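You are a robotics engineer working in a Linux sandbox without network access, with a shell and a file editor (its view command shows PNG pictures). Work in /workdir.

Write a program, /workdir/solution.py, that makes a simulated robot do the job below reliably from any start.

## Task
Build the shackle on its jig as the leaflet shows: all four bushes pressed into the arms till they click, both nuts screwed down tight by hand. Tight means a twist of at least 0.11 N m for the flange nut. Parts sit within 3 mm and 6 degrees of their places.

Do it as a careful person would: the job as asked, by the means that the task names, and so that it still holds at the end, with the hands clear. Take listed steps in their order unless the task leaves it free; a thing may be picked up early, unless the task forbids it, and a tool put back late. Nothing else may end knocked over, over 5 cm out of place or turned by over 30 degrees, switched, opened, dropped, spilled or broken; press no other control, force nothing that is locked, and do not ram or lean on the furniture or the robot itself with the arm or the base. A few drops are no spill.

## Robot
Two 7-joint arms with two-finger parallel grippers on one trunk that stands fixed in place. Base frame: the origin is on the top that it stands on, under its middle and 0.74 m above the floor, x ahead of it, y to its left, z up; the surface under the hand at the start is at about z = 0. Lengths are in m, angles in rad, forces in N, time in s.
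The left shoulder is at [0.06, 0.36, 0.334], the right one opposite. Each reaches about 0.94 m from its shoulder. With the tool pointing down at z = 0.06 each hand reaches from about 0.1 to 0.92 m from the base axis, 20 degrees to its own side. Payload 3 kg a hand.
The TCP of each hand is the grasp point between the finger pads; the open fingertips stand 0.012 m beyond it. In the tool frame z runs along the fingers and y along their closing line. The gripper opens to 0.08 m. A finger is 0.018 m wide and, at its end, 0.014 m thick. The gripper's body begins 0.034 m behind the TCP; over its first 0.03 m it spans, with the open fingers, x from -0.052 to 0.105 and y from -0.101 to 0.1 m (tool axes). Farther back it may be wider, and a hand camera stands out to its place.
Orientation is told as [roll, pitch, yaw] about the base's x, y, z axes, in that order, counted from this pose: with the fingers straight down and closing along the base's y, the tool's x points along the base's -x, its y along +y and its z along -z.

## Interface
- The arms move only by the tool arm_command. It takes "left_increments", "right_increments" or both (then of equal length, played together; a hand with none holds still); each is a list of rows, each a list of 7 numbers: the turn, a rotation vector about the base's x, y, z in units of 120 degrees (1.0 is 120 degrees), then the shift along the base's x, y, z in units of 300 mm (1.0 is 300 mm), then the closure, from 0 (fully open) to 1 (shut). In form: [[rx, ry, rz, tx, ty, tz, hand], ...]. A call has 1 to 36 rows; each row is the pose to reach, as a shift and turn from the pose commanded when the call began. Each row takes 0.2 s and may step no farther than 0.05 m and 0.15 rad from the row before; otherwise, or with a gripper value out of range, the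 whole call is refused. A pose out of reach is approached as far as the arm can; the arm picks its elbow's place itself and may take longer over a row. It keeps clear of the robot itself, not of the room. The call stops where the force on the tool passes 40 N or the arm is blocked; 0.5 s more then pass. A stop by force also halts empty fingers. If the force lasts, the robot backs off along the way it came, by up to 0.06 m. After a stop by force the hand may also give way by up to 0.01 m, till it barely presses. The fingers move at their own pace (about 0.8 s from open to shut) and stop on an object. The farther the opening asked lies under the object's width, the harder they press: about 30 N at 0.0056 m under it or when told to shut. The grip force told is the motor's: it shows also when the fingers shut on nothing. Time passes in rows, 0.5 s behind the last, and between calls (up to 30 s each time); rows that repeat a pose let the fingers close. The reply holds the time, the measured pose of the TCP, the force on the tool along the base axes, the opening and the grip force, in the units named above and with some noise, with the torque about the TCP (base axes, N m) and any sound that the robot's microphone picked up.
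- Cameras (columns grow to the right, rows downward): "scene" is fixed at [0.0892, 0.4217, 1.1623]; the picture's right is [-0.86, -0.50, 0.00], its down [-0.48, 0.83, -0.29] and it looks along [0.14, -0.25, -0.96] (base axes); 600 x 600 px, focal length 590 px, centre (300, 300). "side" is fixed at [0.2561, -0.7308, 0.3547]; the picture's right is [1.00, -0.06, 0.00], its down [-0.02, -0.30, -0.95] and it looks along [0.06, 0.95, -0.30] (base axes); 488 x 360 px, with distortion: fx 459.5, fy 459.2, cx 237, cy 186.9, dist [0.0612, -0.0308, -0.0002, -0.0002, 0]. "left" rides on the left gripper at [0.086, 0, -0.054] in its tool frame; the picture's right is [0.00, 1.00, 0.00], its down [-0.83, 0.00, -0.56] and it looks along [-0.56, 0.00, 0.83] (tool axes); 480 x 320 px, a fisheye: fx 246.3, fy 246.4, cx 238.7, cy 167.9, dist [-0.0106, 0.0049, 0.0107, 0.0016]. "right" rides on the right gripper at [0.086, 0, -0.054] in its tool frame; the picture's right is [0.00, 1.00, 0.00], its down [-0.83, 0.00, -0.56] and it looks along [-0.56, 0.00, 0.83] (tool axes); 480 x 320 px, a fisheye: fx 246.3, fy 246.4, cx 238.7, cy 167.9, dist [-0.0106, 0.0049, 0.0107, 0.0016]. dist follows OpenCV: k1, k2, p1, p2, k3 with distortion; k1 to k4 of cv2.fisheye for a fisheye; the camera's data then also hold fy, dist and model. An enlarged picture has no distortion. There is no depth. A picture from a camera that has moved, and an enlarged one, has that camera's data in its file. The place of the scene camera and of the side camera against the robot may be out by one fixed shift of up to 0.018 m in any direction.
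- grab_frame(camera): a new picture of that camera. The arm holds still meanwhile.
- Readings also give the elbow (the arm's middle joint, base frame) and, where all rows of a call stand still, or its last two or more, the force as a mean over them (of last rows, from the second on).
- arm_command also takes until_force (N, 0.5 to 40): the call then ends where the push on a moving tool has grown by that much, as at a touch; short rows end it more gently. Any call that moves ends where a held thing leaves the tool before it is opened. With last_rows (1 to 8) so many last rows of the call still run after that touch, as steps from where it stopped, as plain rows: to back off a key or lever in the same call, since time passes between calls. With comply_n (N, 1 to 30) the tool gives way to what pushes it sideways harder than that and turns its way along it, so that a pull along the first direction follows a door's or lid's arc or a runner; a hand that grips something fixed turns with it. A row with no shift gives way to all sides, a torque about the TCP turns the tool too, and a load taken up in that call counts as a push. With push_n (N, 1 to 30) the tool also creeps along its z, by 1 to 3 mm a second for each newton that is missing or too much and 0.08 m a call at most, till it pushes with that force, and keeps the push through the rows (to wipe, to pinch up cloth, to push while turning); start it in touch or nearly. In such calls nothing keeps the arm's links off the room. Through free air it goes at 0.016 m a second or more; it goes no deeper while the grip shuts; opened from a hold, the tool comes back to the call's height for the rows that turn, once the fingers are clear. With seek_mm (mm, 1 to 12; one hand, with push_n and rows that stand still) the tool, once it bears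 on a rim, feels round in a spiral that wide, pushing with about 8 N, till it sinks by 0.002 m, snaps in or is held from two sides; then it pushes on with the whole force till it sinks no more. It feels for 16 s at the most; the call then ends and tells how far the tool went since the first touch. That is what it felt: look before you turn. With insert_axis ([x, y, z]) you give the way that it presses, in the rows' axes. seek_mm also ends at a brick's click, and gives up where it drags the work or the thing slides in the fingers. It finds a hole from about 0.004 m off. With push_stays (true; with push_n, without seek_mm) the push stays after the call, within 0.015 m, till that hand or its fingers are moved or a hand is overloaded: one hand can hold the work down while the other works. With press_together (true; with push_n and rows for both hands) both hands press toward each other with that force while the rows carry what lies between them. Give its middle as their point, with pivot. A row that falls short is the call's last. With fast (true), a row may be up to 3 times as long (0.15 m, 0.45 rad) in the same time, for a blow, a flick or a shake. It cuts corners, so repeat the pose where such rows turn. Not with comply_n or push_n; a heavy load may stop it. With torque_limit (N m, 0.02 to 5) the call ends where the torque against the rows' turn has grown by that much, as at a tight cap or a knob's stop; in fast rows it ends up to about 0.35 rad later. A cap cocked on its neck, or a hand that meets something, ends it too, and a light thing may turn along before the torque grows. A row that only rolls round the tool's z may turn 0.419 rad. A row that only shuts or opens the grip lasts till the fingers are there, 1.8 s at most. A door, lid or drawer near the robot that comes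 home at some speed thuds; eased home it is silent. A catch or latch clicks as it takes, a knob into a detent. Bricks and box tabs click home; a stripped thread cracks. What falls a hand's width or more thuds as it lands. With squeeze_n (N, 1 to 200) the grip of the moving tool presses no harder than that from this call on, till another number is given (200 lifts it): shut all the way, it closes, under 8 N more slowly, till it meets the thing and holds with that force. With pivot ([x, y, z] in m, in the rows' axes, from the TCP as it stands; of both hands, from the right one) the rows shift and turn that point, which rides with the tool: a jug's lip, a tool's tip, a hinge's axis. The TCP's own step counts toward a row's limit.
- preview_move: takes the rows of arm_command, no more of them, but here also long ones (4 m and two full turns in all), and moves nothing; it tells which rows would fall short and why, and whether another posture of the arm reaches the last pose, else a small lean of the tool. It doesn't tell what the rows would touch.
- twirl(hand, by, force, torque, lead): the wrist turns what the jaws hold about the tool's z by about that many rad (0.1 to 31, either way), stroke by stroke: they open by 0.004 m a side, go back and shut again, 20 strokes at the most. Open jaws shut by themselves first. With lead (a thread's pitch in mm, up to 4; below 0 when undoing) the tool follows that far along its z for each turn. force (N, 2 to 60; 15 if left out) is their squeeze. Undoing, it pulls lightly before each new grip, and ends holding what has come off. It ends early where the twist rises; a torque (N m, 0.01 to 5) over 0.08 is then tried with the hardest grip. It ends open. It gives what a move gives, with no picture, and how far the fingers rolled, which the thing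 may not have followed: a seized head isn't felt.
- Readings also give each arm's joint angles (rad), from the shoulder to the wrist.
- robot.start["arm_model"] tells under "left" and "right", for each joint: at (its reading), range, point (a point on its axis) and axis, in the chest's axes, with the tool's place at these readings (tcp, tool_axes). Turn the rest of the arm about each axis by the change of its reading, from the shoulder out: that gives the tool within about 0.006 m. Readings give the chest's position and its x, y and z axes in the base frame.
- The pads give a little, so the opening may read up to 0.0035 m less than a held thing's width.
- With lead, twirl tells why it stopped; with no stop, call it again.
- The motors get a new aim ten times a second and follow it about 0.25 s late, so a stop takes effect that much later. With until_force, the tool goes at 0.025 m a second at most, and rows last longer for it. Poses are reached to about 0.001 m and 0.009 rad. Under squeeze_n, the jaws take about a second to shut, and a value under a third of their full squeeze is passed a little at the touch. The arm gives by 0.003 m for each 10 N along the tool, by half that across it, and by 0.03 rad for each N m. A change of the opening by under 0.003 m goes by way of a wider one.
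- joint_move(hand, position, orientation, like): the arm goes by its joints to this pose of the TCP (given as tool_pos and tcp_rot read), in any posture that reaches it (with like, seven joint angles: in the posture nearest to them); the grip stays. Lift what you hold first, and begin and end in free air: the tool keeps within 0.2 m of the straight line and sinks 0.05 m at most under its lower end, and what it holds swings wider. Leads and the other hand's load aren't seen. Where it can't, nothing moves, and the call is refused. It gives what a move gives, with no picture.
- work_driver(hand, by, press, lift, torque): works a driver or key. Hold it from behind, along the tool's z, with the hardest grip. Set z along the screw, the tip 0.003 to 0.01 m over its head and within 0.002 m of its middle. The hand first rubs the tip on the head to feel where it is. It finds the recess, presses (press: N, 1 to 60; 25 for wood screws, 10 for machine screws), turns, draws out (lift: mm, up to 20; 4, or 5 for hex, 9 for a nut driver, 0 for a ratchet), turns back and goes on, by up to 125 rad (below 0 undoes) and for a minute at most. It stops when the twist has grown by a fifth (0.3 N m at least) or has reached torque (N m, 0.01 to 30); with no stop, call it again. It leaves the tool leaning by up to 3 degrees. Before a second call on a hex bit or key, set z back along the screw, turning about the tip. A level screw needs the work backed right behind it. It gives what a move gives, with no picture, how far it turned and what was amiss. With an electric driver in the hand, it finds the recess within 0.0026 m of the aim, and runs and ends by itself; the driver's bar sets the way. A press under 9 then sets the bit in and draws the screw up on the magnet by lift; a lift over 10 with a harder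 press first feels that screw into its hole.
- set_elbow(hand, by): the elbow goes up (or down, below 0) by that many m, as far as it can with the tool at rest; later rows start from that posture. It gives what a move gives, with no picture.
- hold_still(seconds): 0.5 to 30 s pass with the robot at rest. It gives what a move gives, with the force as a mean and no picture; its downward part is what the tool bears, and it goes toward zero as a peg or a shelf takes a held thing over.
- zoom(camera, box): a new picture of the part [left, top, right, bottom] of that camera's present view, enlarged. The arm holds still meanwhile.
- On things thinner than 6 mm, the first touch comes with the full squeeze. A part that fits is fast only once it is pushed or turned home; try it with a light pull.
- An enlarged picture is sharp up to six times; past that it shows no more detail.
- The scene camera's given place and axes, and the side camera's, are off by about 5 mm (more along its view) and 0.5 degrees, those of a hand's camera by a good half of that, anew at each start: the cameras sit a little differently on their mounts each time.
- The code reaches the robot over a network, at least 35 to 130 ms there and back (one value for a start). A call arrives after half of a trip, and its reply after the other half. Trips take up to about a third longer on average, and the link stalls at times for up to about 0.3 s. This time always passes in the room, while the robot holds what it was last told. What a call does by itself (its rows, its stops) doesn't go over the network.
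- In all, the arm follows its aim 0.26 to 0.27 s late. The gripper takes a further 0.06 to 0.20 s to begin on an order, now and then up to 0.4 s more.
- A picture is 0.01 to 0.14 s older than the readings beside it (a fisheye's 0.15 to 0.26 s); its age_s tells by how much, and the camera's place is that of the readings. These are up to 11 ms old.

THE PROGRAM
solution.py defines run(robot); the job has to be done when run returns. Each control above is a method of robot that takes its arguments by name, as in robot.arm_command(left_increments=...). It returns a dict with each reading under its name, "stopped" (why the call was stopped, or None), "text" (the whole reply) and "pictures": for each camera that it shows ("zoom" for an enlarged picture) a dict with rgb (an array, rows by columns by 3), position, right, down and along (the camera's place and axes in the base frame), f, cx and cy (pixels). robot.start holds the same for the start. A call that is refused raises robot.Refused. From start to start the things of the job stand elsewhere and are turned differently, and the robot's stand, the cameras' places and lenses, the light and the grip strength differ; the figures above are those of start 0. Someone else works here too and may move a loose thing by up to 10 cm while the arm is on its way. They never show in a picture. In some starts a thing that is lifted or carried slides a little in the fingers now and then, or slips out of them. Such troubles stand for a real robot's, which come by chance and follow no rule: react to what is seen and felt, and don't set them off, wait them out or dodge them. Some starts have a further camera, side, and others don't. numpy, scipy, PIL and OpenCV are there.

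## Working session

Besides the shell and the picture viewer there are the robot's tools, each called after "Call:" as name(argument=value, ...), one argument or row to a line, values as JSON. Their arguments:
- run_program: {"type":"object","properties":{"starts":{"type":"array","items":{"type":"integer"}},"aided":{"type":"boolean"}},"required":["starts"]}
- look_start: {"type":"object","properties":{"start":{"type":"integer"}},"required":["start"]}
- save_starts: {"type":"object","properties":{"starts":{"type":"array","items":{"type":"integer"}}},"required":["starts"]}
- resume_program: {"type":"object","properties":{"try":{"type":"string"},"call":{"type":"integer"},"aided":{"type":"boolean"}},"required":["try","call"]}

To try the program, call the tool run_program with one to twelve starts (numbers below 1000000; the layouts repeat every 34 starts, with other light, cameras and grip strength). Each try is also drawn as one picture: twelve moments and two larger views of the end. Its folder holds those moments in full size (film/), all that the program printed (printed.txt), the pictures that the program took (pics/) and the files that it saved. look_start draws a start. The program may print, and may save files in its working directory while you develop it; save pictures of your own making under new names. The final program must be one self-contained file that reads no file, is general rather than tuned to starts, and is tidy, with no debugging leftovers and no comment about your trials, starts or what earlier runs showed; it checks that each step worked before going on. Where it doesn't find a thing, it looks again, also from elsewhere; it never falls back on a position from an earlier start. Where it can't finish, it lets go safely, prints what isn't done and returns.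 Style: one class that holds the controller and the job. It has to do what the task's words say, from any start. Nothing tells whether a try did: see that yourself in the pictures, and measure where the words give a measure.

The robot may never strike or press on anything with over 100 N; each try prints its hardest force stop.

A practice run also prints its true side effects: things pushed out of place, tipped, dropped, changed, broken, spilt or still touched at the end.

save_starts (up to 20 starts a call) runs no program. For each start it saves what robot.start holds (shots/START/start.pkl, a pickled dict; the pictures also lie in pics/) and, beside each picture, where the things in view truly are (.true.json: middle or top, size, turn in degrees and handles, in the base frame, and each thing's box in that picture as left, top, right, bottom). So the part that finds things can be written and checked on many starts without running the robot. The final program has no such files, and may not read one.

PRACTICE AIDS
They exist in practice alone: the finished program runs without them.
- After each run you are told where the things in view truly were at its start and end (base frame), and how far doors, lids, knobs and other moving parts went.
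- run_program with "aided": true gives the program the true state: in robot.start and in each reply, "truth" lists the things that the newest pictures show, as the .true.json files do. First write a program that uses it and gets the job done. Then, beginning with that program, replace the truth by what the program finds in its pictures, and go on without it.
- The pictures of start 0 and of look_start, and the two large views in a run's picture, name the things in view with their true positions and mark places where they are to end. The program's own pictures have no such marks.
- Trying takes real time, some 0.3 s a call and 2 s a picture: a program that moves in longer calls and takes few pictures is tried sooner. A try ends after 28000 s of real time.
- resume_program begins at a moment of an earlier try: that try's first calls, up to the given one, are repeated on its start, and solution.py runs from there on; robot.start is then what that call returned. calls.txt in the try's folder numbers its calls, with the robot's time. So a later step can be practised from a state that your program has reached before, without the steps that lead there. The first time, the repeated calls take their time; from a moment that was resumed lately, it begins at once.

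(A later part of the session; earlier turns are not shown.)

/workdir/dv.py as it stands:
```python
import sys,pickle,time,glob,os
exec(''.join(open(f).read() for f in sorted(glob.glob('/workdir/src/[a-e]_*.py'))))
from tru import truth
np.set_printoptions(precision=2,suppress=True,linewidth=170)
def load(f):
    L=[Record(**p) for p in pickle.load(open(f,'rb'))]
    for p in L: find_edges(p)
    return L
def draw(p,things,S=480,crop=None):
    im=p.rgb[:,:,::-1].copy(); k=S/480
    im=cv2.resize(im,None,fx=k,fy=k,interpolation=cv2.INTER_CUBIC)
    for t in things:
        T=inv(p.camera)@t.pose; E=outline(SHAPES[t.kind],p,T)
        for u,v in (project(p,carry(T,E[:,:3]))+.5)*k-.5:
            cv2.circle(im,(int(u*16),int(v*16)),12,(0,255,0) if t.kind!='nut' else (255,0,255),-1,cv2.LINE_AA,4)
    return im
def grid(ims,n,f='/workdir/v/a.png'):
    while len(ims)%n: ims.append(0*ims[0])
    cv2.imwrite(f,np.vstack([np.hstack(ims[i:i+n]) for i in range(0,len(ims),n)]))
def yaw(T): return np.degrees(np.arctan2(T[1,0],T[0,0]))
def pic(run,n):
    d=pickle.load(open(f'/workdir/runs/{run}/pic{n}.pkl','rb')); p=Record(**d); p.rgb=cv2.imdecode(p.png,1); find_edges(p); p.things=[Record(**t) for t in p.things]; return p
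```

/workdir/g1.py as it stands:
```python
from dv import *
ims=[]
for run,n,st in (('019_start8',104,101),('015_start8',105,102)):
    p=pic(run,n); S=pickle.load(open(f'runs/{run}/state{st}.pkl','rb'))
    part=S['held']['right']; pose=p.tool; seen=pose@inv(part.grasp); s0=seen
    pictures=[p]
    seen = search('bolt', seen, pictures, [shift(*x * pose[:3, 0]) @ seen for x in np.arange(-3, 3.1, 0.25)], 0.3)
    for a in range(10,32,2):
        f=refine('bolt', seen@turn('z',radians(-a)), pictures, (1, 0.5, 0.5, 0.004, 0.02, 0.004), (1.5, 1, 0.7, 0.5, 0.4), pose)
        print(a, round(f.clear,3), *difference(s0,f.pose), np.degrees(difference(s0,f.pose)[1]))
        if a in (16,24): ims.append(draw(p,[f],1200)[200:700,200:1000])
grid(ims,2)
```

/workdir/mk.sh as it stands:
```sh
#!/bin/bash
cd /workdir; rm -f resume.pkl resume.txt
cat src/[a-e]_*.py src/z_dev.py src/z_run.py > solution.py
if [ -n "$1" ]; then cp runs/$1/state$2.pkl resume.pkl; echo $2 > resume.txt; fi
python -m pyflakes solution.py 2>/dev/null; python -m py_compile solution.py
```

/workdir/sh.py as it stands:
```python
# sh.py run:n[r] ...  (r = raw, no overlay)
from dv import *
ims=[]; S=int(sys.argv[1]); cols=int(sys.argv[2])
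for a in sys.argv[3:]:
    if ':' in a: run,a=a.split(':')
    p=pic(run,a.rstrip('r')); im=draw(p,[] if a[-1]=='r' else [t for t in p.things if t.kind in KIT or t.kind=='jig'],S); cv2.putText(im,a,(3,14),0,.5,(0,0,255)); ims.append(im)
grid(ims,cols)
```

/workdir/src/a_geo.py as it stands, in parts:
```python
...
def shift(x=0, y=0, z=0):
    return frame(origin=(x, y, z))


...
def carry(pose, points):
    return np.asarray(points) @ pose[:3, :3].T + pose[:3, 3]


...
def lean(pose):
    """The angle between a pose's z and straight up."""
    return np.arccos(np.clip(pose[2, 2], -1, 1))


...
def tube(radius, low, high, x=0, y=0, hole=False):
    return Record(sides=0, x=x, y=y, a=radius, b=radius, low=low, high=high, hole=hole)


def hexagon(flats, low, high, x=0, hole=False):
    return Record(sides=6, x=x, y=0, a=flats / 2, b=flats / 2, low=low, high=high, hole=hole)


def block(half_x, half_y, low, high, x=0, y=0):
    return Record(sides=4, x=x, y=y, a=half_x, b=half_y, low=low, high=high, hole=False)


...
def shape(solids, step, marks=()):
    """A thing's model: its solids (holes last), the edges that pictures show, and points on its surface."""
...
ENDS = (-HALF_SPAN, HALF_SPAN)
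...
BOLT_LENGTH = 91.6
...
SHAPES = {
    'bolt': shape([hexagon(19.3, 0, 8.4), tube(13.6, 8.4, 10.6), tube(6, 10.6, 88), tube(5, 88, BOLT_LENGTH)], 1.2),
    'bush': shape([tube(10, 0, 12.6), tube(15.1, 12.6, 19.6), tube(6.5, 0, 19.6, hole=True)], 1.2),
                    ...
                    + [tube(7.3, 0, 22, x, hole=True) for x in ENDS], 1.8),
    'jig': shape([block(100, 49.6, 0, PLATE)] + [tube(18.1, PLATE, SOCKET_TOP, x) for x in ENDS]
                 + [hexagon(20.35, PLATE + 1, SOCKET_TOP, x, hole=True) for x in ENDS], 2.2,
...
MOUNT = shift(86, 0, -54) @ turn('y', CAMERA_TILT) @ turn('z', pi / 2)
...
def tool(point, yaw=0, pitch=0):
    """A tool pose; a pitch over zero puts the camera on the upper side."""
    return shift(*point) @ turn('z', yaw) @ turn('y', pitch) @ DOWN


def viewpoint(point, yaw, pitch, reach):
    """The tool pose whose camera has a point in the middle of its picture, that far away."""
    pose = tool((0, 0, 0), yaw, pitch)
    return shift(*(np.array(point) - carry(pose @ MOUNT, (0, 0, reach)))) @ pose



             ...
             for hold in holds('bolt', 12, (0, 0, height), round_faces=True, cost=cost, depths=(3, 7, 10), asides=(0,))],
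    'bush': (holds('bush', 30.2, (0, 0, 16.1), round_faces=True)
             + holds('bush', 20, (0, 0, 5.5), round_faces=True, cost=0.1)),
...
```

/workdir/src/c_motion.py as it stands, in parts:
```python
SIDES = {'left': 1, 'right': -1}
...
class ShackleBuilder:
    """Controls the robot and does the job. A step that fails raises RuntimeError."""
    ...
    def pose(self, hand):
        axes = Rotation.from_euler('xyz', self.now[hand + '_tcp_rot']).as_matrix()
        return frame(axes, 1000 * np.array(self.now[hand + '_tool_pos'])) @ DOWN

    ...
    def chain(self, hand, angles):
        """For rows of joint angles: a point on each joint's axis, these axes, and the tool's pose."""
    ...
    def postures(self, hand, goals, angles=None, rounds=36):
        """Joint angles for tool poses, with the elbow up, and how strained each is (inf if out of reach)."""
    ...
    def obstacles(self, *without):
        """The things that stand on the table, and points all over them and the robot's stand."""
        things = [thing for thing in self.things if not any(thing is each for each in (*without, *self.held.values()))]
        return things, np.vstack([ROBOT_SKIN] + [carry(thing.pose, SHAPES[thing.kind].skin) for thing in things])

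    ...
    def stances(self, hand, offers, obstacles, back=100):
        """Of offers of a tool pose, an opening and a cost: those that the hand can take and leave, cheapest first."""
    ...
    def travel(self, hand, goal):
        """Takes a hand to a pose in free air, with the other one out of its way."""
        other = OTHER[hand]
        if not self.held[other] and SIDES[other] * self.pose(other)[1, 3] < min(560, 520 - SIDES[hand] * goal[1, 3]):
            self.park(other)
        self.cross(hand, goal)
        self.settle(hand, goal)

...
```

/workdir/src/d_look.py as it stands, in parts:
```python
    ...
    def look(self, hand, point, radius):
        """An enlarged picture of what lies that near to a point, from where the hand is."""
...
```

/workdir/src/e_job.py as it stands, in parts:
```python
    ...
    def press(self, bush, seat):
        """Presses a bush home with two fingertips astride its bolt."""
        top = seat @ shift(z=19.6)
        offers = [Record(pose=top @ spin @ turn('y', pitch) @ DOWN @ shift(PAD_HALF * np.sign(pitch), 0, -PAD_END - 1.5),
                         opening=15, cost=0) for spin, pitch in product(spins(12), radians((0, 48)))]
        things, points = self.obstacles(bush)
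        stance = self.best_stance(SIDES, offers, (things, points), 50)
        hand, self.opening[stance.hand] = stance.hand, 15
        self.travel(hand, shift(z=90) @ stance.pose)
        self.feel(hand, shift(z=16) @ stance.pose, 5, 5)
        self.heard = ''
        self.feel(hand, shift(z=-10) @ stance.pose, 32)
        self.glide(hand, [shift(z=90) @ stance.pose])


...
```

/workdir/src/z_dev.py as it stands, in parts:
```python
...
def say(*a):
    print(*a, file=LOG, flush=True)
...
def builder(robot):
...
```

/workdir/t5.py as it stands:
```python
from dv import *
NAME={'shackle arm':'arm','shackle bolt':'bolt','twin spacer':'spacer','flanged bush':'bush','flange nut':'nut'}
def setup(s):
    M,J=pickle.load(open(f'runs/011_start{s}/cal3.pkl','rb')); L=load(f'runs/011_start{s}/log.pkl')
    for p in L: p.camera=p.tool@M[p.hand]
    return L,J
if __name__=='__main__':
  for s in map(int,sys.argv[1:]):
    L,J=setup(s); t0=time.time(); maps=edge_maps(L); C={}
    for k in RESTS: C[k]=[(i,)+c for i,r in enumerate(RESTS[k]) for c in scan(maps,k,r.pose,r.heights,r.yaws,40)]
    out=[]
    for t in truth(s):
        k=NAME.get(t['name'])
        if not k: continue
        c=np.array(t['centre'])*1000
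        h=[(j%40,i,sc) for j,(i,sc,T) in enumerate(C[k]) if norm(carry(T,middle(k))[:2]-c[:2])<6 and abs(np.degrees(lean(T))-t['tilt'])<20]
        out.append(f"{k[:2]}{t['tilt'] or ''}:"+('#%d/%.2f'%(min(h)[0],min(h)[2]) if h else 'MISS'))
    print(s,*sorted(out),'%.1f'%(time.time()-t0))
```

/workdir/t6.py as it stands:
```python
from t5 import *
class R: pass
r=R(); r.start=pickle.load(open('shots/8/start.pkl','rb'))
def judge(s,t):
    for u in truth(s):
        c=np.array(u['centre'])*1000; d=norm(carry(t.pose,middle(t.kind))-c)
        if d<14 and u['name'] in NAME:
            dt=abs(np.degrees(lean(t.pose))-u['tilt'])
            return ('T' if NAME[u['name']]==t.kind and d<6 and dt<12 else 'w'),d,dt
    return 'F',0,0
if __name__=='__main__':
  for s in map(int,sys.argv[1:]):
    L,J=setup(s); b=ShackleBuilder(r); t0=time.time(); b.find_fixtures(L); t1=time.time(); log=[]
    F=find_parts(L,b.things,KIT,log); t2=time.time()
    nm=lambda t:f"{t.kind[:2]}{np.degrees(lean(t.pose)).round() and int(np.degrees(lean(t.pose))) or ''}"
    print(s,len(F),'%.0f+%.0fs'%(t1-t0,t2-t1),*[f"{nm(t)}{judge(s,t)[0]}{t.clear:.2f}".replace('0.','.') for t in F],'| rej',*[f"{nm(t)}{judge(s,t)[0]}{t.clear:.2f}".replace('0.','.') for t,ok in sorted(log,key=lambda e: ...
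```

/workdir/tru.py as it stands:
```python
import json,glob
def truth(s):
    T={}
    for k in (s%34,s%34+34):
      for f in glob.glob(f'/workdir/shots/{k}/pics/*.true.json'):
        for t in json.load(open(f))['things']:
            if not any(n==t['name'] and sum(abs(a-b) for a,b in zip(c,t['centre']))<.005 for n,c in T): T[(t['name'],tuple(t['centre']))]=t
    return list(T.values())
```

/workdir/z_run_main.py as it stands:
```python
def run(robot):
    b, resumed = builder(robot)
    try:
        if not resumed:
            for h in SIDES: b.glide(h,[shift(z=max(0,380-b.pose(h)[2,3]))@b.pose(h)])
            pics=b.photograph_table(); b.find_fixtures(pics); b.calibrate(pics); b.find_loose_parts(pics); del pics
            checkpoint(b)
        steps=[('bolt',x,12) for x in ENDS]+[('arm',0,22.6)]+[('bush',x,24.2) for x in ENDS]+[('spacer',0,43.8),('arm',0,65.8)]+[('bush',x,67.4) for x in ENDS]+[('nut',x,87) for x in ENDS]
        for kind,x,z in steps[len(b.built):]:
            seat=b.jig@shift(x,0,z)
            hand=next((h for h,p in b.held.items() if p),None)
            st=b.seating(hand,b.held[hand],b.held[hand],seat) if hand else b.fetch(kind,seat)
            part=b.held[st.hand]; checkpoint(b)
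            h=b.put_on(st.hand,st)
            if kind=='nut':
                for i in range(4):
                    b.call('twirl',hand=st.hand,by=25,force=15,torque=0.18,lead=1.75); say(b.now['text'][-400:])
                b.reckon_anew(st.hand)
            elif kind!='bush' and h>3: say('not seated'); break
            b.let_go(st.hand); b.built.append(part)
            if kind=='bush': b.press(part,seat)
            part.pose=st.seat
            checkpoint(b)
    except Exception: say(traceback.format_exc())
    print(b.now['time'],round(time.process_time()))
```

View /workdir/v/a.png

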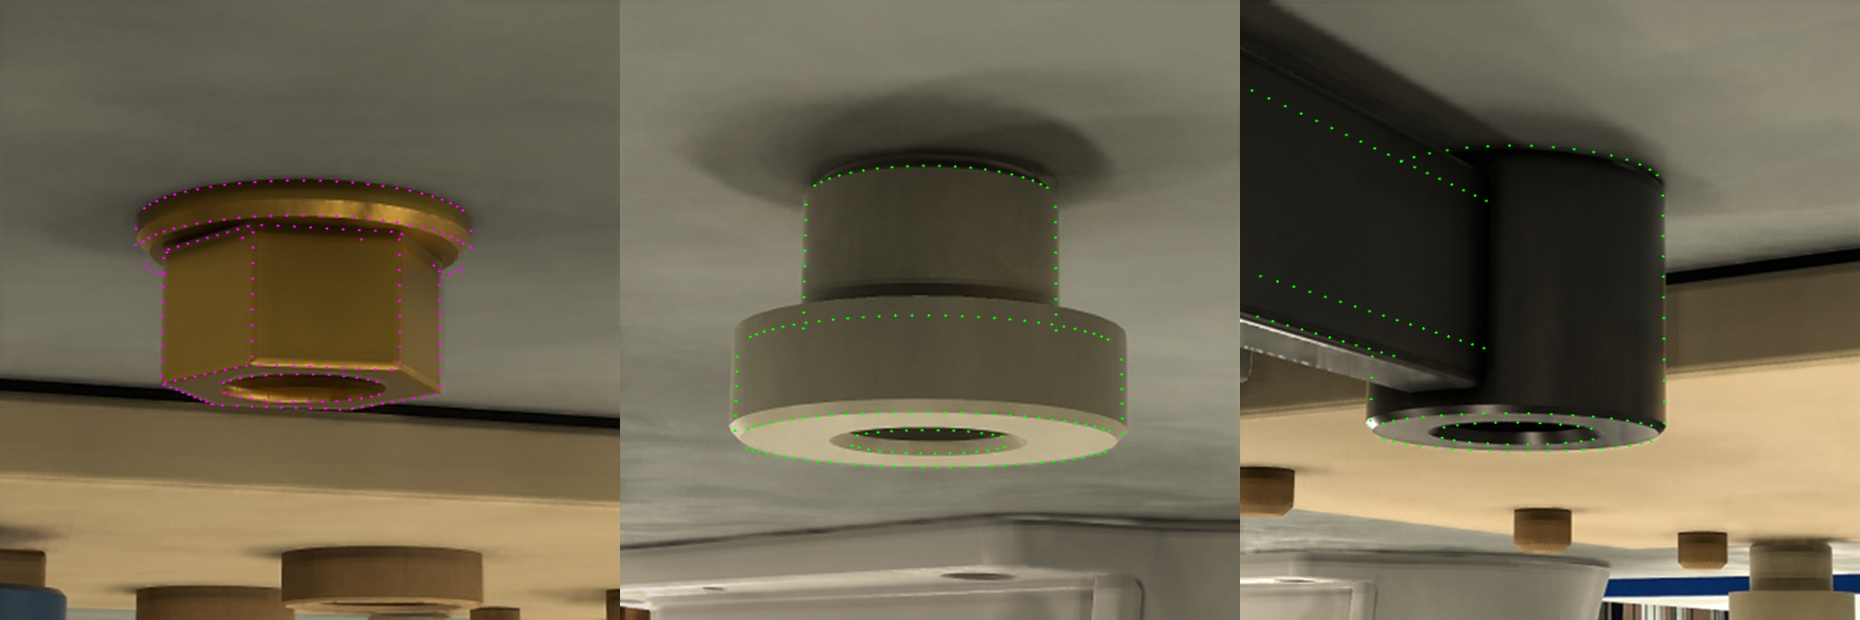

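```bash
cd /workdir && cat > src/z_run.py <<'EOF'
def run(robot):
    b, resumed = builder(robot); b.now=robot.start
    for h,spot,r in (('left',(156,123,8),24),('left',(156,123,80),24),('left',(300,143,17),28),('right',(445,-85,27),28)):
        c=np.array(spot)
        offers=[Record(pose=viewpoint(c,radians(y),p,d),opening=80,cost=(p+1)*3+d/200) for y in range(0,360,30) for p in (-.9,-.75,-.6,-.45) for d in (150,190,230)]
        for o in islice(b.stances(h,offers,b.obstacles(),0),2):
          try:
            b.travel(o.hand,o.pose); b.look(o.hand,c,r); say(COUNT[0],np.degrees(lean(o.pose@MOUNT)),o.cost); break
          except RuntimeError as e: say(e)
EOF
./mk.sh 012_start8 90; cat > g4.py <<'EOF'
from dv import *
def meas(p,axis,S,sil=(),front=(),back=()):
    C=p.camera[:3,3]; axis=np.array(axis,float)
    def ray(u,v): return p.camera[:3,:3]@np.r_[((np.array((u,v))+.5)*480/S-.5-p.centre)/p.f,1]
    for u1,u2,v in sil:
        o=[]
        for u in (u1,u2):
            d=ray(u,v); t=(axis-C[:2])@d[:2]/(d[:2]@d[:2]); P=C+t*d; o+=[norm(P[:2]-axis),P[2]]
        print('R %.2f z %.1f'%((o[0]+o[2])/2,o[1]))
    for sg,L in((-1,front),(1,back)):
      for u,v,R in L:
        d=ray(u,v); t=(norm(axis-C[:2])+sg*R)/norm(d[:2]); print('  z %.2f at R %.1f'%((C+t*d)[2],R),sg)
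if __name__=='__main__':
    p=pic('020_start8',101); t=min((t for t in p.things),key=lambda t:norm(t.pose[:2,3]-(171,-57))); print(t.pose[:3,3])
    meas(p,t.pose[:2,3],760,[(225,537,300),(133,623,500),(258,498,541)],[(380,185,9),(380,203,10),(380,363,15.5),(380,489,15.5),(380,505,14.7),(380,524,7.6)],[(380,572,14.7),(380,557,7.6),(380,540,6.5)])
    p=pic('020_start8',104); t=[t for t in p.things if t.kind=='spacer'][0]; print(t.pose[:3,3]); a=carry(t.pose,(-55.6,0,0))[:2]
    meas(p,a,760,[(155,521,515),(233,444,530)],[(340,183,12.6),(340,497,12.6),(340,509,11.8),(298,203,12.6),(298,470,12.6)],[(340,552,11.8)])
    p=pic('020_start8',98)
    meas(p,(380.5,317),760,[(168,578,275),(272,474,476)],[(375,220,13.1),(375,244,13.1),(375,272,12),(400,445,9.5)])
EOF
python g4.py
```

```text
[171.07 -57.27  -0.  ]
R 9.91 z 4.9
R 15.24 z 17.9
R 7.47 z 20.2
  z -0.28 at R 9.0 -1
  z 1.14 at R 10.0 -1
  z 12.16 at R 15.5 -1
  z 19.40 at R 15.5 -1
  z 20.18 at R 14.7 -1
  z 20.20 at R 7.6 -1
  z 20.15 at R 14.7 1
  z 20.09 at R 7.6 1
  z 19.13 at R 6.5 1
[397.79 171.82   0.4 ]
R 13.07 z 21.0
R 7.54 z 21.9
  z -0.29 at R 12.6 -1
  z 21.28 at R 12.6 -1
  z 21.96 at R 11.8 -1
  z 1.18 at R 12.6 -1
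  z 19.51 at R 12.6 -1
  z 21.97 at R 11.8 1
R 13.13 z 0.3
R 6.37 z 13.0
  z -0.14 at R 13.1 -1
  z 1.32 at R 13.1 -1
  z 2.74 at R 12.0 -1
  z 12.68 at R 9.5 -1
```

Call:
resume_program(
  try="012_start8",
  call=90,
)

```text
start 8: the program ran to its end; ended at 162 s after 18 calls; force stops 0; side effects: none; picture: runs/021_start8/film.png
truly, at the start (base frame, m): shackle arm middle [0.352, 0.507, 0.027], turned -80.0 degrees; shackle arm middle [0.442, -0.03, 0.027], turned -87.0 degrees; shackle bolt middle [0.192, 0.238, 0.046], turned -108.0 degrees; shackle bolt middle [0.156, 0.123, 0.046], turned -14.0 degrees; twin spacer middle [0.397, 0.172, 0.011], turned 87.0 degrees; flanged bush middle [0.202, 0.582, 0.022], turned -59.0 degrees; flanged bush middle [0.187, 0.504, 0.022], turned -89.0 degrees; flanged bush middle [0.171, -0.057, 0.01], turned -107.0 degrees; flanged bush middle [0.308, -0.146, 0.022], turned 60.0 degrees; flange nut middle [0.38, 0.317, 0.007], turned 49.0 degrees; flange nut middle [0.221, 0.036, 0.007], turned -19.0 degrees; leaflet middle [0.625, 0.235, 0.133], turned -87.0 degrees; bolt kit board middle [0.281, 0.494, 0.01], turned -80.0 degrees; spacer kit board middle [0.37, -0.033, 0.01], turned -87.0 degrees
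truly, at the end (base frame, m): shackle arm middle [0.352, 0.507, 0.027], turned -80.0 degrees; shackle arm middle [0.442, -0.03, 0.027], turned -87.0 degrees; shackle bolt middle [0.192, 0.238, 0.046], turned -108.0 degrees; shackle bolt middle [0.156, 0.123, 0.046], turned -14.0 degrees; twin spacer middle [0.397, 0.172, 0.011], turned 87.0 degrees; flanged bush middle [0.202, 0.582, 0.022], turned -59.0 degrees; flanged bush middle [0.187, 0.504, 0.022], turned -89.0 degrees; flanged bush middle [0.171, -0.057, 0.01], turned -107.0 degrees; flanged bush middle [0.308, -0.146, 0.022], turned 60.0 degrees; flange nut middle [0.38, 0.317, 0.007], turned 49.0 degrees; flange nut middle [0.221, 0.036, 0.007], turned -19.0 degrees; spacer kit board middle [0.37, -0.033, 0.01], turned -87.0 degrees; leaflet middle [0.625, 0.235, 0.133], turned -87.0 degrees; bolt kit board middle [0.281, 0.494, 0.01], turned -80.0 degrees
```

```bash
cd /workdir && cat runs/021_start8/log.txt; python sh.py 760 2 $(ls runs/021_start8/ | grep -o '^pic[0-9]\+' | sed 's/pic//' | sort -n | sed '1s/^/021_start8:/')
```

```text
94 102.82258499587812 2.6459032032547007
97 94.22821806891575 1.9636812490042692
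101 102.82258499587812 2.3202005509205326
108 94.22821806891575 2.035487699051561
```

View /workdir/v/a.png

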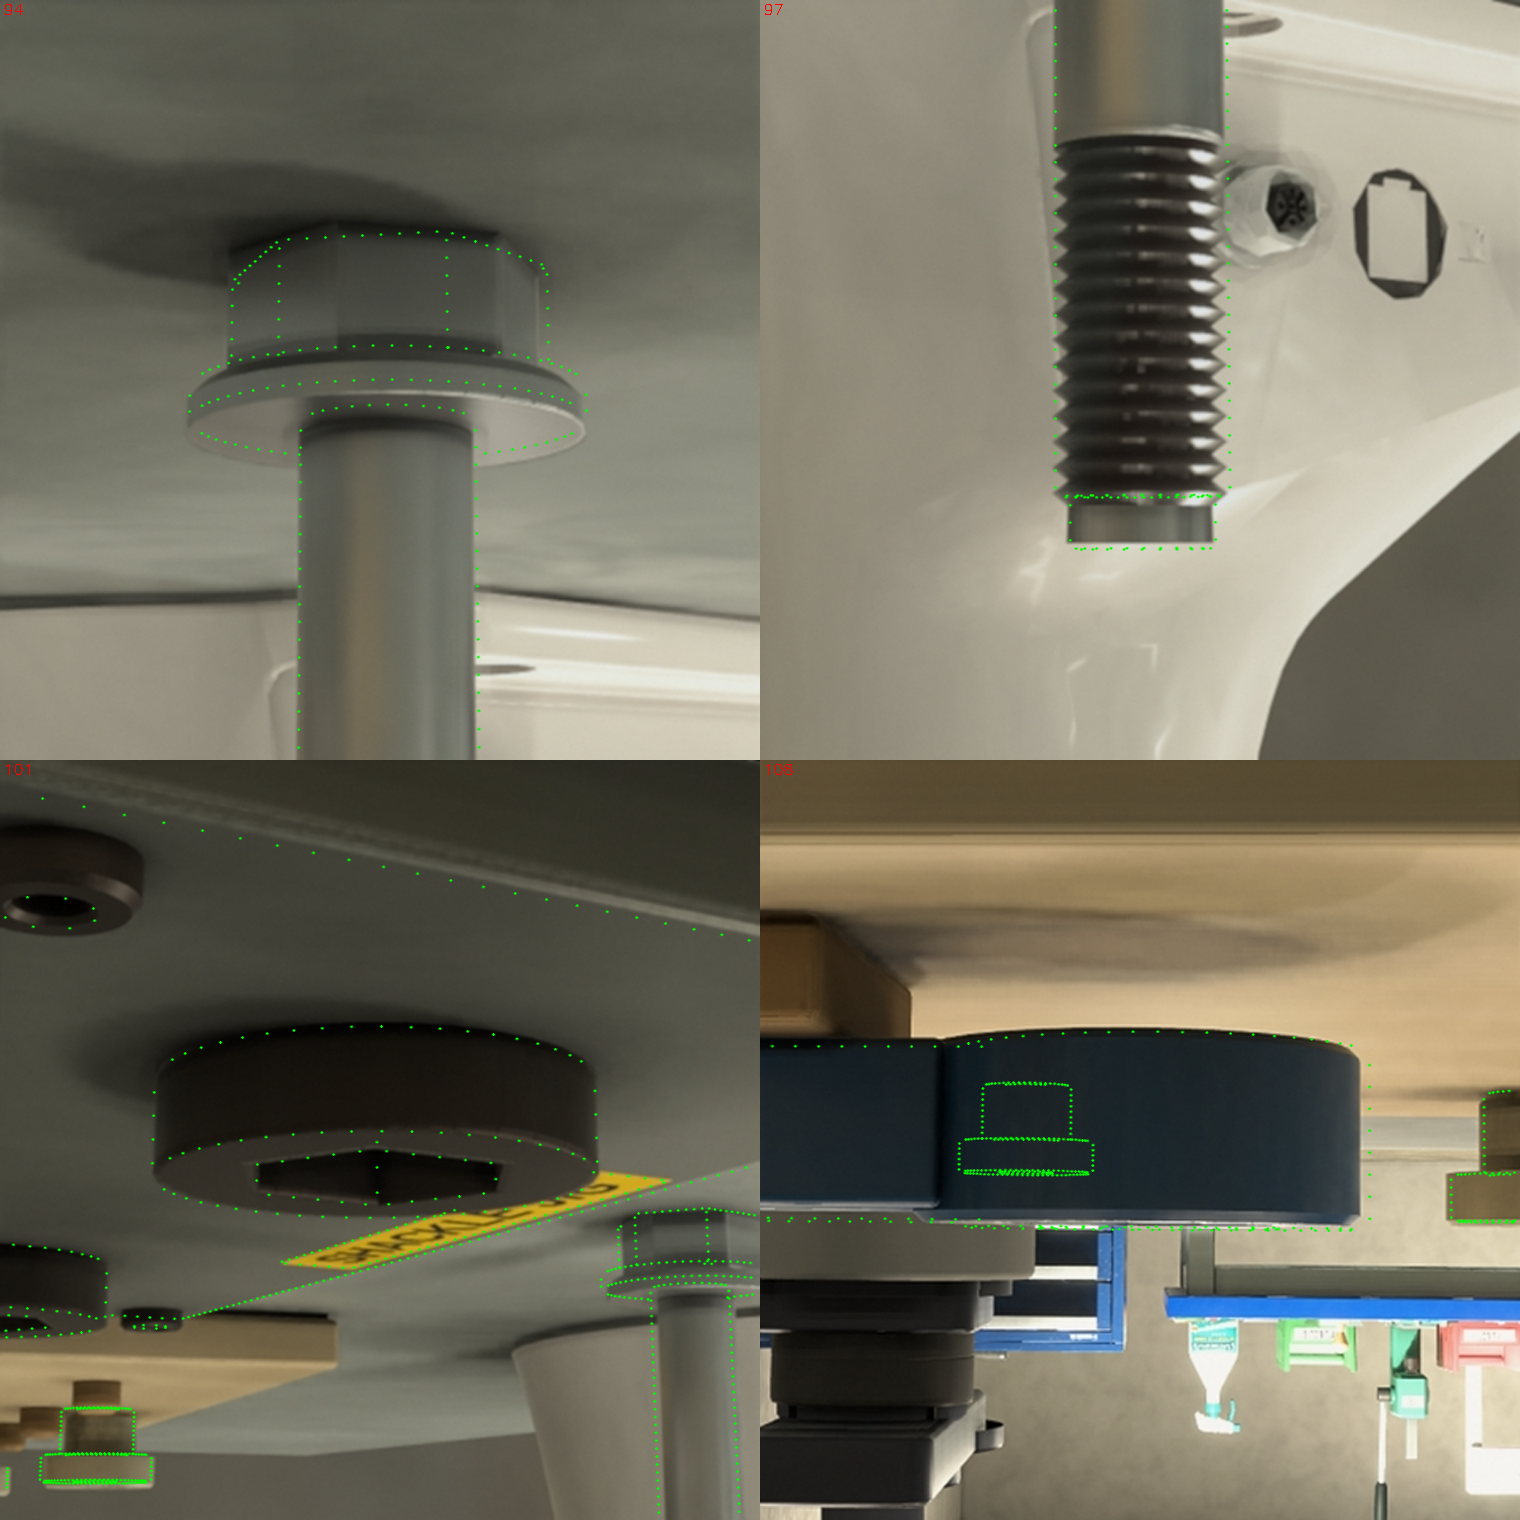

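```bash
cd /workdir && cat > g5.py <<'EOF'
from g4 import *
a=(156.3,122.6)
p=pic('021_start8',94)
meas(p,a,760,[(187,586,425),(301,474,600),(228,539,320)],[(385,221,10),(385,335,10),(385,358,11.5),(385,370,13.5),(385,393,13.5),(385,414,7),(385,430,6)],[])
p=pic('021_start8',97)
meas(p,a,760,[(295,464,60),(296,466,390),(307,455,525)],[(380,135,6),(380,493,6),(380,505,5),(380,543,5)],[])
EOF
python g5.py
```

```text
R 13.58 z 11.2
R 5.80 z 22.9
R 10.72 z 3.7
  z -0.57 at R 10.0 -1
  z 7.07 at R 10.0 -1
  z 8.93 at R 11.5 -1
  z 10.17 at R 13.5 -1
  z 11.63 at R 13.5 -1
  z 11.63 at R 7.0 -1
  z 12.50 at R 6.0 -1
R 5.88 z 57.8
R 5.84 z 80.7
R 5.06 z 90.0
  z 64.12 at R 6.0 -1
  z 87.92 at R 6.0 -1
  z 88.70 at R 5.0 -1
  z 91.20 at R 5.0 -1
```

```bash
cd /workdir && python - <<'EOF'
import re
s=open('src/a_geo.py').read()
a=s.index("    'bolt': shape([hexagon"); b=s.index("    'jig': shape(")
s=s[:a]+"""    'bolt': shape([hexagon(19, 0, 8), tube(9.6, 8, 10.4), tube(13.55, 10.4, 12), tube(5.95, 12, 88),
                   tube(5, 88, BOLT_LENGTH)], 1.2),
    'bush': shape([tube(10, 0, 12), tube(15.1, 12, 19.8), tube(6.5, 0, 19.8, hole=True)], 1.2),
    'nut': shape([tube(13.1, 0, 2.2), hexagon(19, 2.2, 13), tube(6.4, 0, 13, hole=True)], 1.2),
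    'arm': shape([block(45, 10.9, 0.8, 13.2)] + [tube(17, 0, 14, x) for x in ENDS]
                 + [tube(10.5, 0, 14, x, hole=True) for x in ENDS], 1.8),
    'spacer': shape([block(45, 4.2, 2, 20)] + [tube(12.8, 0, 22, x) for x in ENDS]
                    + [tube(7.3, 0, 22, x, hole=True) for x in ENDS], 1.8),
"""+s[b:]
s=s.replace("(0, 0, 16.1)","(0, 0, 16)")
open('src/a_geo.py','w').write(s)
EOF
python g1.py
```

```text
10 0.414 [ 0.53 -0.45  0.05] [-0.    0.   -0.17] [ -0.08   0.06 -10.  ]
12 0.414 [ 0.47 -0.49  0.08] [-0.    0.   -0.21] [ -0.14   0.15 -11.99]
14 0.423 [ 0.48 -0.47  0.06] [-0.    0.   -0.24] [ -0.11   0.12 -14.  ]
16 0.425 [ 0.49 -0.46  0.07] [-0.    0.   -0.28] [ -0.09   0.1  -15.99]
18 0.432 [ 0.43 -0.5   0.09] [-0.    0.   -0.31] [ -0.17   0.2  -17.99]
20 0.449 [ 0.06 -0.71  0.05] [-0.    0.   -0.35] [ -0.17   0.21 -20.  ]
22 0.467 [ 0.13 -0.67  0.06] [-0.    0.   -0.38] [ -0.02   0.05 -22.  ]
24 0.475 [ 0.17 -0.64  0.06] [ 0.   -0.   -0.42] [  0.05  -0.02 -24.  ]
26 0.456 [ 0.12 -0.7   0.03] [-0.    0.   -0.45] [ -0.11   0.11 -25.99]
28 0.442 [ 0.07 -0.72  0.04] [-0.    0.   -0.49] [ -0.17   0.2  -27.99]
30 0.423 [ 0.07 -0.72  0.05] [-0.    0.   -0.52] [ -0.18   0.21 -29.99]
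10 0.411 [-0.56 -1.09  0.07] [-0.    0.   -0.17] [-0.11  0.06 -9.99]
12 0.416 [-0.55 -1.08  0.07] [-0.    0.   -0.21] [ -0.08   0.03 -11.99]
14 0.427 [-0.55 -1.09  0.09] [-0.    0.   -0.24] [ -0.1    0.04 -14.  ]
16 0.426 [-0.59 -1.11  0.08] [-0.    0.   -0.28] [ -0.18   0.14 -16.  ]
18 0.437 [-0.58 -1.1   0.06] [-0.    0.   -0.31] [ -0.18   0.14 -17.99]
20 0.454 [-0.58 -1.1   0.08] [-0.    0.   -0.35] [ -0.18   0.14 -20.  ]
22 0.471 [-0.55 -1.07  0.06] [-0.    0.   -0.38] [ -0.13   0.1  -22.01]
24 0.48 [-0.54 -1.08  0.11] [-0.    0.   -0.42] [ -0.11   0.05 -23.99]
26 0.463 [-0.54 -1.1   0.07] [-0.    0.   -0.45] [ -0.19   0.08 -25.98]
28 0.447 [-0.57 -1.1   0.06] [-0.    0.   -0.49] [ -0.24   0.17 -27.99]
30 0.428 [-0.58 -1.11  0.07] [-0.    0.   -0.52] [ -0.27   0.2  -29.99]
```

View /workdir/v/a.png

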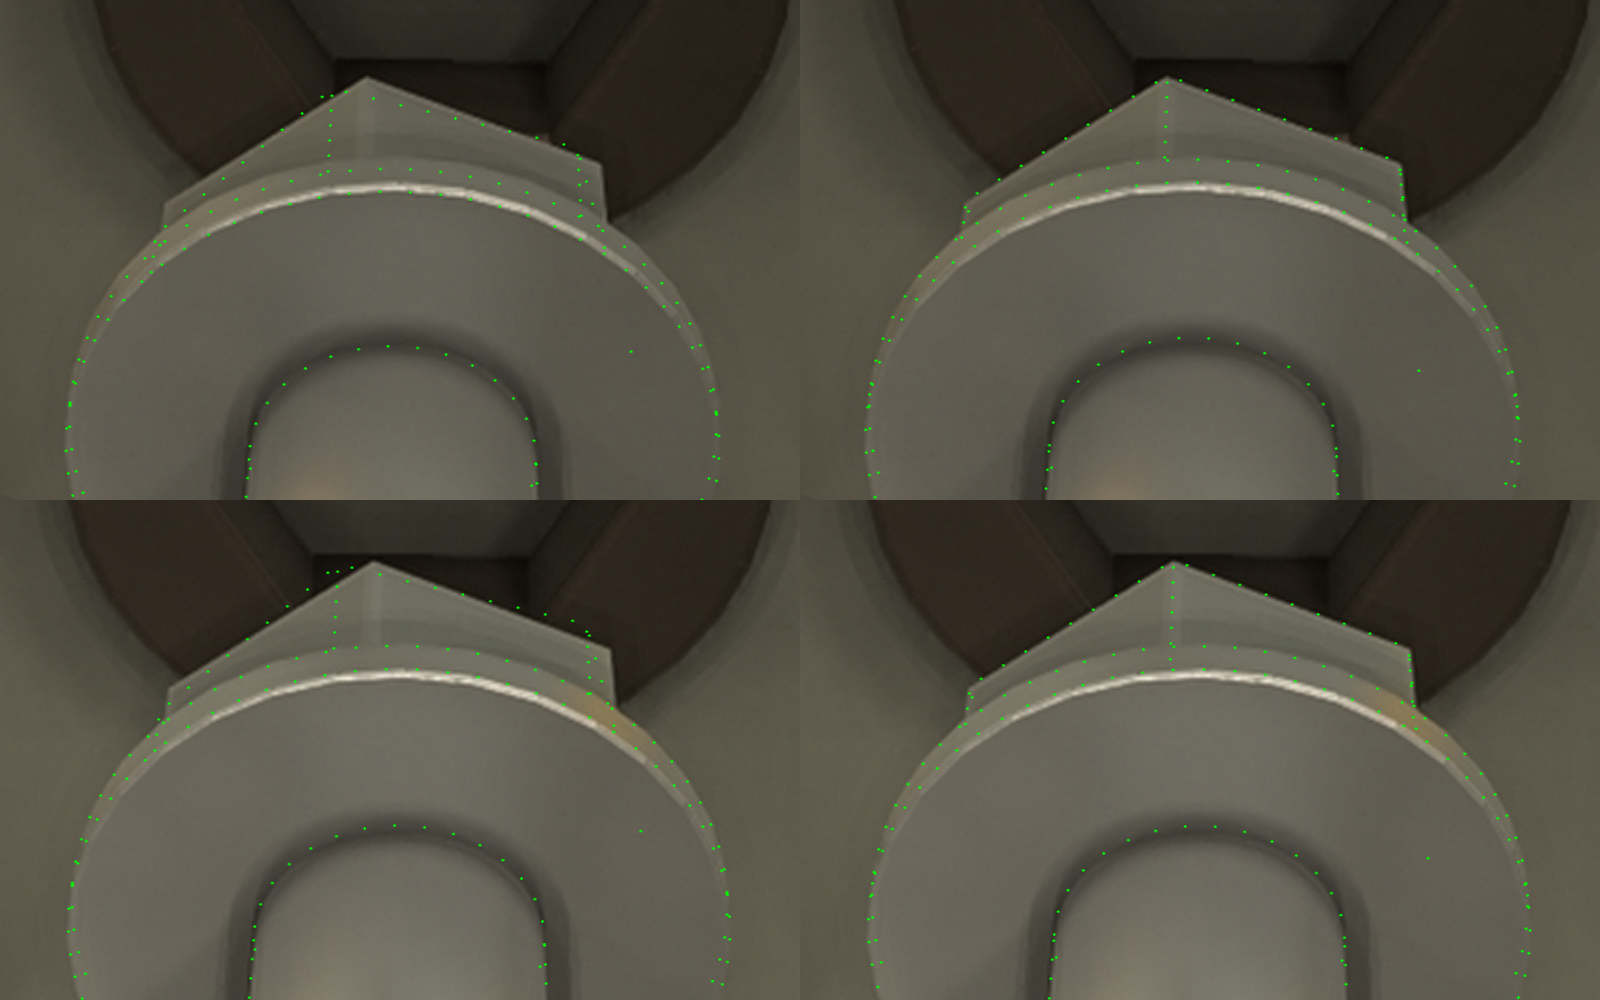

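```bash
cd /workdir && python - <<'EOF'
s=open('z_run_main.py').read()
s=s.replace("('arm',0,22.6)","('arm',0,24)").replace("24.2","26").replace("43.8","46").replace("65.8","68").replace("67.4","70").replace("x,87)","x,90)")
open('z_run_main.py','w').write(s); open('src/z_run.py','w').write(s)
s=open('src/e_job.py').read()
s=s.replace("shift(z=19.6)","shift(z=20)")
open('src/e_job.py','w').write(s)
EOF
./mk.sh 012_start8 90
```

```text
(no output)
```

Call:
resume_program(
  try="012_start8",
  call=90,
)

```text
start 8: the program ran to its end; ended at 177 s after 35 calls; force stops 0; side effects: sh bolt0 is still touched; picture: runs/022_start8/film.png
truly, at the start (base frame, m): shackle arm middle [0.352, 0.507, 0.027], turned -80.0 degrees; shackle arm middle [0.442, -0.03, 0.027], turned -87.0 degrees; shackle bolt middle [0.192, 0.238, 0.046], turned -108.0 degrees; shackle bolt middle [0.156, 0.123, 0.046], turned -14.0 degrees; twin spacer middle [0.397, 0.172, 0.011], turned 87.0 degrees; flanged bush middle [0.202, 0.582, 0.022], turned -59.0 degrees; flanged bush middle [0.187, 0.504, 0.022], turned -89.0 degrees; flanged bush middle [0.171, -0.057, 0.01], turned -107.0 degrees; flanged bush middle [0.308, -0.146, 0.022], turned 60.0 degrees; flange nut middle [0.38, 0.317, 0.007], turned 49.0 degrees; flange nut middle [0.221, 0.036, 0.007], turned -19.0 degrees; leaflet middle [0.625, 0.235, 0.133], turned -87.0 degrees; bolt kit board middle [0.281, 0.494, 0.01], turned -80.0 degrees; spacer kit board middle [0.37, -0.033, 0.01], turned -87.0 degrees
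truly, at the end (base frame, m): shackle arm middle [0.352, 0.507, 0.027], turned -80.0 degrees; shackle arm middle [0.442, -0.03, 0.027], turned -87.0 degrees; shackle bolt middle [0.195, 0.24, 0.181], turned -100.0 degrees; shackle bolt middle [0.178, 0.128, 0.046], turned -10.0 degrees; twin spacer middle [0.397, 0.172, 0.011], turned 87.0 degrees; flanged bush middle [0.202, 0.582, 0.022], turned -59.0 degrees; flanged bush middle [0.187, 0.504, 0.022], turned -89.0 degrees; flanged bush middle [0.171, -0.057, 0.01], turned -107.0 degrees; flanged bush middle [0.308, -0.146, 0.022], turned 60.0 degrees; flange nut middle [0.38, 0.317, 0.007], turned 49.0 degrees; flange nut middle [0.221, 0.036, 0.007], turned -19.0 degrees; bolt kit board middle [0.281, 0.494, 0.01], turned -80.0 degrees; spacer kit board middle [0.37, -0.033, 0.01], turned -87.0 degrees; leaflet middle [0.625, 0.235, 0.133], turned -87.0 degrees
177.4 12
```

```bash
cd /workdir && cat runs/022_start8/log.txt; cut -c1-330 runs/022_start8/texts.txt | tail -24
```

```text
#90 t117 c1.0 plan_pick right w12 tilt0 rel0 cost1.01
#95 t131 c0.1 inspect bolt [155.52 122.66   0.01] lean0.1 yaw10.0 d[-0.24 -0.61  0.01] clear0.46
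#95 t131 c0.9 plan_pick right w12 tilt0 rel0 cost0.17
#98 t135 c0.1 inspect bolt [155.51 122.61   0.02] lean0.1 yaw10.1 d[ 0.02 -0.04  0.01] clear0.44
#98 t135 c1.0 plan_pick right w12 tilt0 rel0 cost0.17
#101 t141 c0.0 close_on bolt 11.2
checkpoint 102
#106 t147 c0.2 check_grip [ 3.12 -0.07  0.05] [-0.   0.1  2. ] clear-0.01
peck 0 0 -7.4 [ 0.39 -0.37] [-0.2  0.7 -0.4]
down [-0.41 -0.57 -1.93] [ 0.1 -0.5 -0.9]
#112 t154 c0.5 put_on -1.9276712395642033 F[ 0.1 -0.5 -0.9]
checkpoint 114
#114 t157 c1.3 plan_pick right w12 tilt0 rel0 cost1.01
#117 t164 c0.1 inspect bolt [192.62 237.69   0.01] lean0.1 yaw23.4 d[ 0.72 -0.7   0.01] clear0.44
#117 t164 c0.8 plan_pick right w12 tilt0 rel0 cost0.17
#120 t168 c0.1 inspect bolt [192.69 237.64   0.01] lean0.1 yaw23.6 d[ 0.09 -0.01  0.01] clear0.44
#120 t168 c1.1 plan_pick right w12 tilt0 rel0 cost0.17
#122 t173 c0.0 close_on bolt 11.4
checkpoint 123
#125 t177 c0.9 put_on None F[-0.3  0.3 -0.6]
Traceback (most recent call last):
  File "solution.py", line 1298, in run
    h=b.put_on(st.hand,st)
  File "solution.py", line 1250, in new
    out = old(self, *a, **k)
  File "solution.py", line 1169, in put_on
    self.travel(hand, over(entry + 28))
    ~~~~~~~~~~~^^^^^^^^^^^^^^^^^^^^^^^^
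  File "solution.py", line 857, in travel
    self.cross(hand, goal)
    ~~~~~~~~~~^^^^^^^^^^^^
  File "solution.py", line 864, in cross
    raise RuntimeError(f'the {hand} hand was held up on its way')
RuntimeError: the right hand was held up on its way

99 arm_command {'right_increments': 2} 137.4 right [155.7 123.1 105.4] [-0.6, 0.1, 0.5] 0.0221 
100 arm_command {'right_increments': 8, 'until_force': 6} 139.6 right [157.4 123.9  65.2] [-0.2, 0.9, 0.0] 0.0221 
101 arm_command {'right_increments': 2} 141.0 right [157.3 123.9  65.3] [-0.1, 0.2, 0.2] 0.0112 
102 arm_command {'right_increments': 4} 142.4 right [158.2 122.7 110.2] [0.6, 0.3, -0.4] 0.0112 
103 arm_command {'right_increments': 7} 144.5 right [302.7 144.2 112.5] [0.1, -0.4, 0.2] 0.0 stopped in row 7 (right hand): the held thing left the tool; the commanded pose is now the measured one
104 arm_command {'right_increments': 4} 146.0 right [302.6 144.2 112.5] [0.1, -0.2, 0.6] 0.0 
105 hold_still {'seconds': 0.5} 147.0 right [302.6 144.2 112.5] [1.1, -0.7, 0.7] 0.0 
107 arm_command {'right_increments': 2} 148.3 right [304.8 146.   96.7] [0.2, -0.7, 0.2] 0.0 
108 arm_command {'right_increments': 2} 149.3 right [304.8 147.5  88. ] [0.6, 0.1, -0.5] 0.0 
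109 arm_command {'right_increments': 1} 150.1 right [304.6 147.4  86.5] [0.3, -0.6, 0.2] 0.0 
110 arm_command {'right_increments': 9, 'until_force': 7} 152.4 right [305.1 146.8  77.7] [-0.2, 0.7, -0.4] 0.0 
111 arm_command {'right_increments': 1, 'until_force': 7} 153.2 right [305.1 146.9  77.9] [0.2, -0.4, 0.3] 0.0 
112 arm_command {'right_increments': 3, 'until_force': 4} 154.4 right [304.3 146.6  75.3] [0.1, -0.5, -0.9] 0.0 
113 arm_command {'right_increments': 2} 155.6 right [304.3 146.6  75.3] [-0.4, -0.1, 0.1] 0.022 
114 arm_command {'right_increments': 5} 157.2 right [304.4 146.7 125.7] [-0.4, -0.6, 0.5] 0.022 
115 arm_command {'right_increments': 19} 163.2 right [192.  237.8 164.8] [0.2, 0.0, 0.2] 0.022 
116 hold_still {'seconds': 0.5} 164.2 right [192.  237.8 164.8] [-0.2, -0.3, 0.7] 0.022 
118 arm_command {'right_increments': 5} 167.0 right [192.  236.9 105.2] [-0.7, -0.2, 0.4] 0.022 
119 hold_still {'seconds': 0.5} 168.0 right [192.  236.9 105.2] [-0.2, -0.1, 0.2] 0.022 
121 arm_command {'right_increments': 9, 'until_force': 6} 171.7 right [193.3 238.1  64.2] [0.0, -0.8, 0.3] 0.022 
122 arm_command {'right_increments': 2} 172.9 right [193.4 238.1  64.3] [-0.1, -0.6, 0.5] 0.0114 
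123 arm_command {'right_increments': 4} 174.3 right [194.3 237.7 110.2] [0.2, 0.2, -1.1] 0.0108 
124 arm_command {'right_increments': 21} 176.2 right [195.4 240.3 228.1] [0.3, 0.5, -0.7] 0.0108 right hand out of reach, approached as far as the arm can: row 4 (row 4: the arm would meet the other arm; short by 0.035 m and 0.0 rad)
125 arm_command {'right_increments': 19} 177.4 right [195.3 240.1 228.8] [-0.3, 0.3, -0.6] 0.0108 right hand out of reach, approached as far as the arm can: row 1 (row 1: the arm would meet the other arm; short by 0.033 m and 0.0 rad)
```

```bash
cd /workdir && python - <<'EOF'
from t6 import *
b=ShackleBuilder(r)
for h in SIDES:
    print(b.links[h]['range'].round(2).tolist())
print(b.links['left']['point'],b.links['left']['axis'],b.links['left']['at'])
for p,y in (((260,660,380),.6),((60,880,400),1.2),((120,860,400),1.2),((200,850,400),1.0)):
    a,s=b.postures('left',[tool(p,y)]); print(p,a,s,b.chain('left',a)[0][0,3])
import glob
for f in sorted(glob.glob('shots/*/start.pkl'))[:40]:
    s=pickle.load(open(f,'rb')); print(np.round(s['left_tool_pos'],2),np.round(s['right_tool_pos'],2),end=' | ')
EOF
```

```text
[[-2.86, 2.86], [-1.73, 1.73], [-2.86, 2.86], [0.1, 3.04], [-2.86, 2.86], [-0.58, 3.12], [-3.65, 2.08]]
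[[-2.86, 2.86], [-1.73, 1.73], [-2.86, 2.86], [0.1, 3.04], [-2.86, 2.86], [-0.58, 3.12], [-3.65, 2.08]]
[[ 0.06  0.36  0.  ]
 [ 0.06  0.36  0.  ]
 [-0.04  0.33  0.3 ]
 [ 0.03  0.35  0.33]
 [ 0.38  0.46  0.17]
 [ 0.38  0.46  0.17]
 [ 0.46  0.49  0.07]] [[ 0.    0.   -1.  ]
 [-0.3   0.95  0.  ]
 [ 0.32  0.1  -0.94]
 [-0.3   0.96  0.  ]
 [-0.78 -0.24  0.57]
 [-0.3   0.96  0.  ]
 [ 0.    0.    1.  ]] [-0.3  -0.34  0.    2.52  0.    0.96 -0.3 ]
(260, 660, 380) [[-0.98 -0.62  0.    2.54 -0.    1.23 -0.38]] [0.] [ -5.06 263.04 639.06]
(60, 880, 400) [[-1.57 -0.13  0.    2.04 -0.    1.23 -0.37]] [0.] [ 59.75 402.52 657.85]
(120, 860, 400) [[-1.45 -0.17  0.    2.09 -0.    1.22 -0.25]] [0.] [ 62.87 386.18 659.56]
(200, 850, 400) [[-1.29 -0.16  0.    2.07 -0.    1.23 -0.29]] [0.] [ 68.61 391.11 659.02]
[0.07 0.78 0.34] [0.54 0.04 0.26] | [0.46 0.26 0.33] [ 0.46 -0.14  0.34] | [0.59 0.19 0.31] [ 0.56 -0.29  0.25] | [0.42 0.52 0.35] [0.58 0.07 0.26] | [ 0.61 -0.08  0.24] [ 0.47 -0.48  0.29] | [0.4  0.54 0.25] [0.56 0.07 0.32] | [ 0.55 -0.1   0.3 ] [ 0.47 -0.48  0.3 ] | [0.38 0.56 0.29] [0.55 0.1  0.31] | [ 0.59 -0.04  0.32] [ 0.38 -0.5   0.34] | [0.32 0.44 0.32] [0.48 0.   0.26] | [ 0.56 -0.07  0.27] [ 0.39 -0.55  0.24] | [0.42 0.44 0.35] [0.48 0.01 0.25] | [ 0.55 -0.    0.3 ] [ 0.42 -0.48  0.35] | [0.6  0.24 0.25] [ 0.51 -0.29  0.25] | [0.48 0.29 0.28] [ 0.54 -0.14  0.34] | [ 0.48 -0.04  0.31] [ 0.38 -0.46  0.33] | [0.58 0.06 0.3 ] [ 0.37 -0.37  0.32] | [0.52 0.44 0.26] [ 0.58 -0.08  0.28] | [0.62 0.04 0.3 ] [ 0.45 -0.5   0.31] | [0.62 0.31 0.3 ] [ 0.66 -0.17  0.29] | [ 0.6  -0.1   0.31] [ 0.38 -0.55  0.31] | [0.54 0.41 0.29] [ 0.54 -0.14  0.27] | [0.47 0.51 0.3 ] [0.57 0.02 0.26] | [0.55 0.1  0.25] [ 0.55 -0.38  0.3 ] | [0.56 0.36 0.31] [ 0.66 -0.22  0.31] | [ 0.55 -0.1   0.33] [ 0.38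 -0.52  0.35] | [0.59 0.04 0.25] [ 0.55 -0.39  0.26] | [0.56 0.07 0.31] [ 0.47 -0.42  0.3 ] | [0.36 0.46 0.25] [0.54 0.06 0.25] | [0.54 0.4  0.3 ] [ 0.61 -0.14  0.33] | [ 0.63 -0.03  0.28] [ 0.41 -0.46  0.28] | [0.55 0.08 0.27] [ 0.49 -0.31  0.34] | [0.48 0.2  0.33] [ 0.55 -0.17  0.27] | [0.55 0.09 0.3 ] [ 0.54 -0.39  0.34] | [0.48 0.26 0.35] [ 0.5  -0.13  0.34] | [0.61 0.11 0.29] [ 0.53 -0.26  0.33] | [ 0.55 -0.    0.33] [ 0.42 -0.39  0.35] | [0.44 0.35 0.34] [ 0.66 -0.08  0.27] | [0.46 0.48 0.3 ] [0.62 0.08 0.25] | [0.36 0.37 0.27] [0.65 0.   0.29] | 
```

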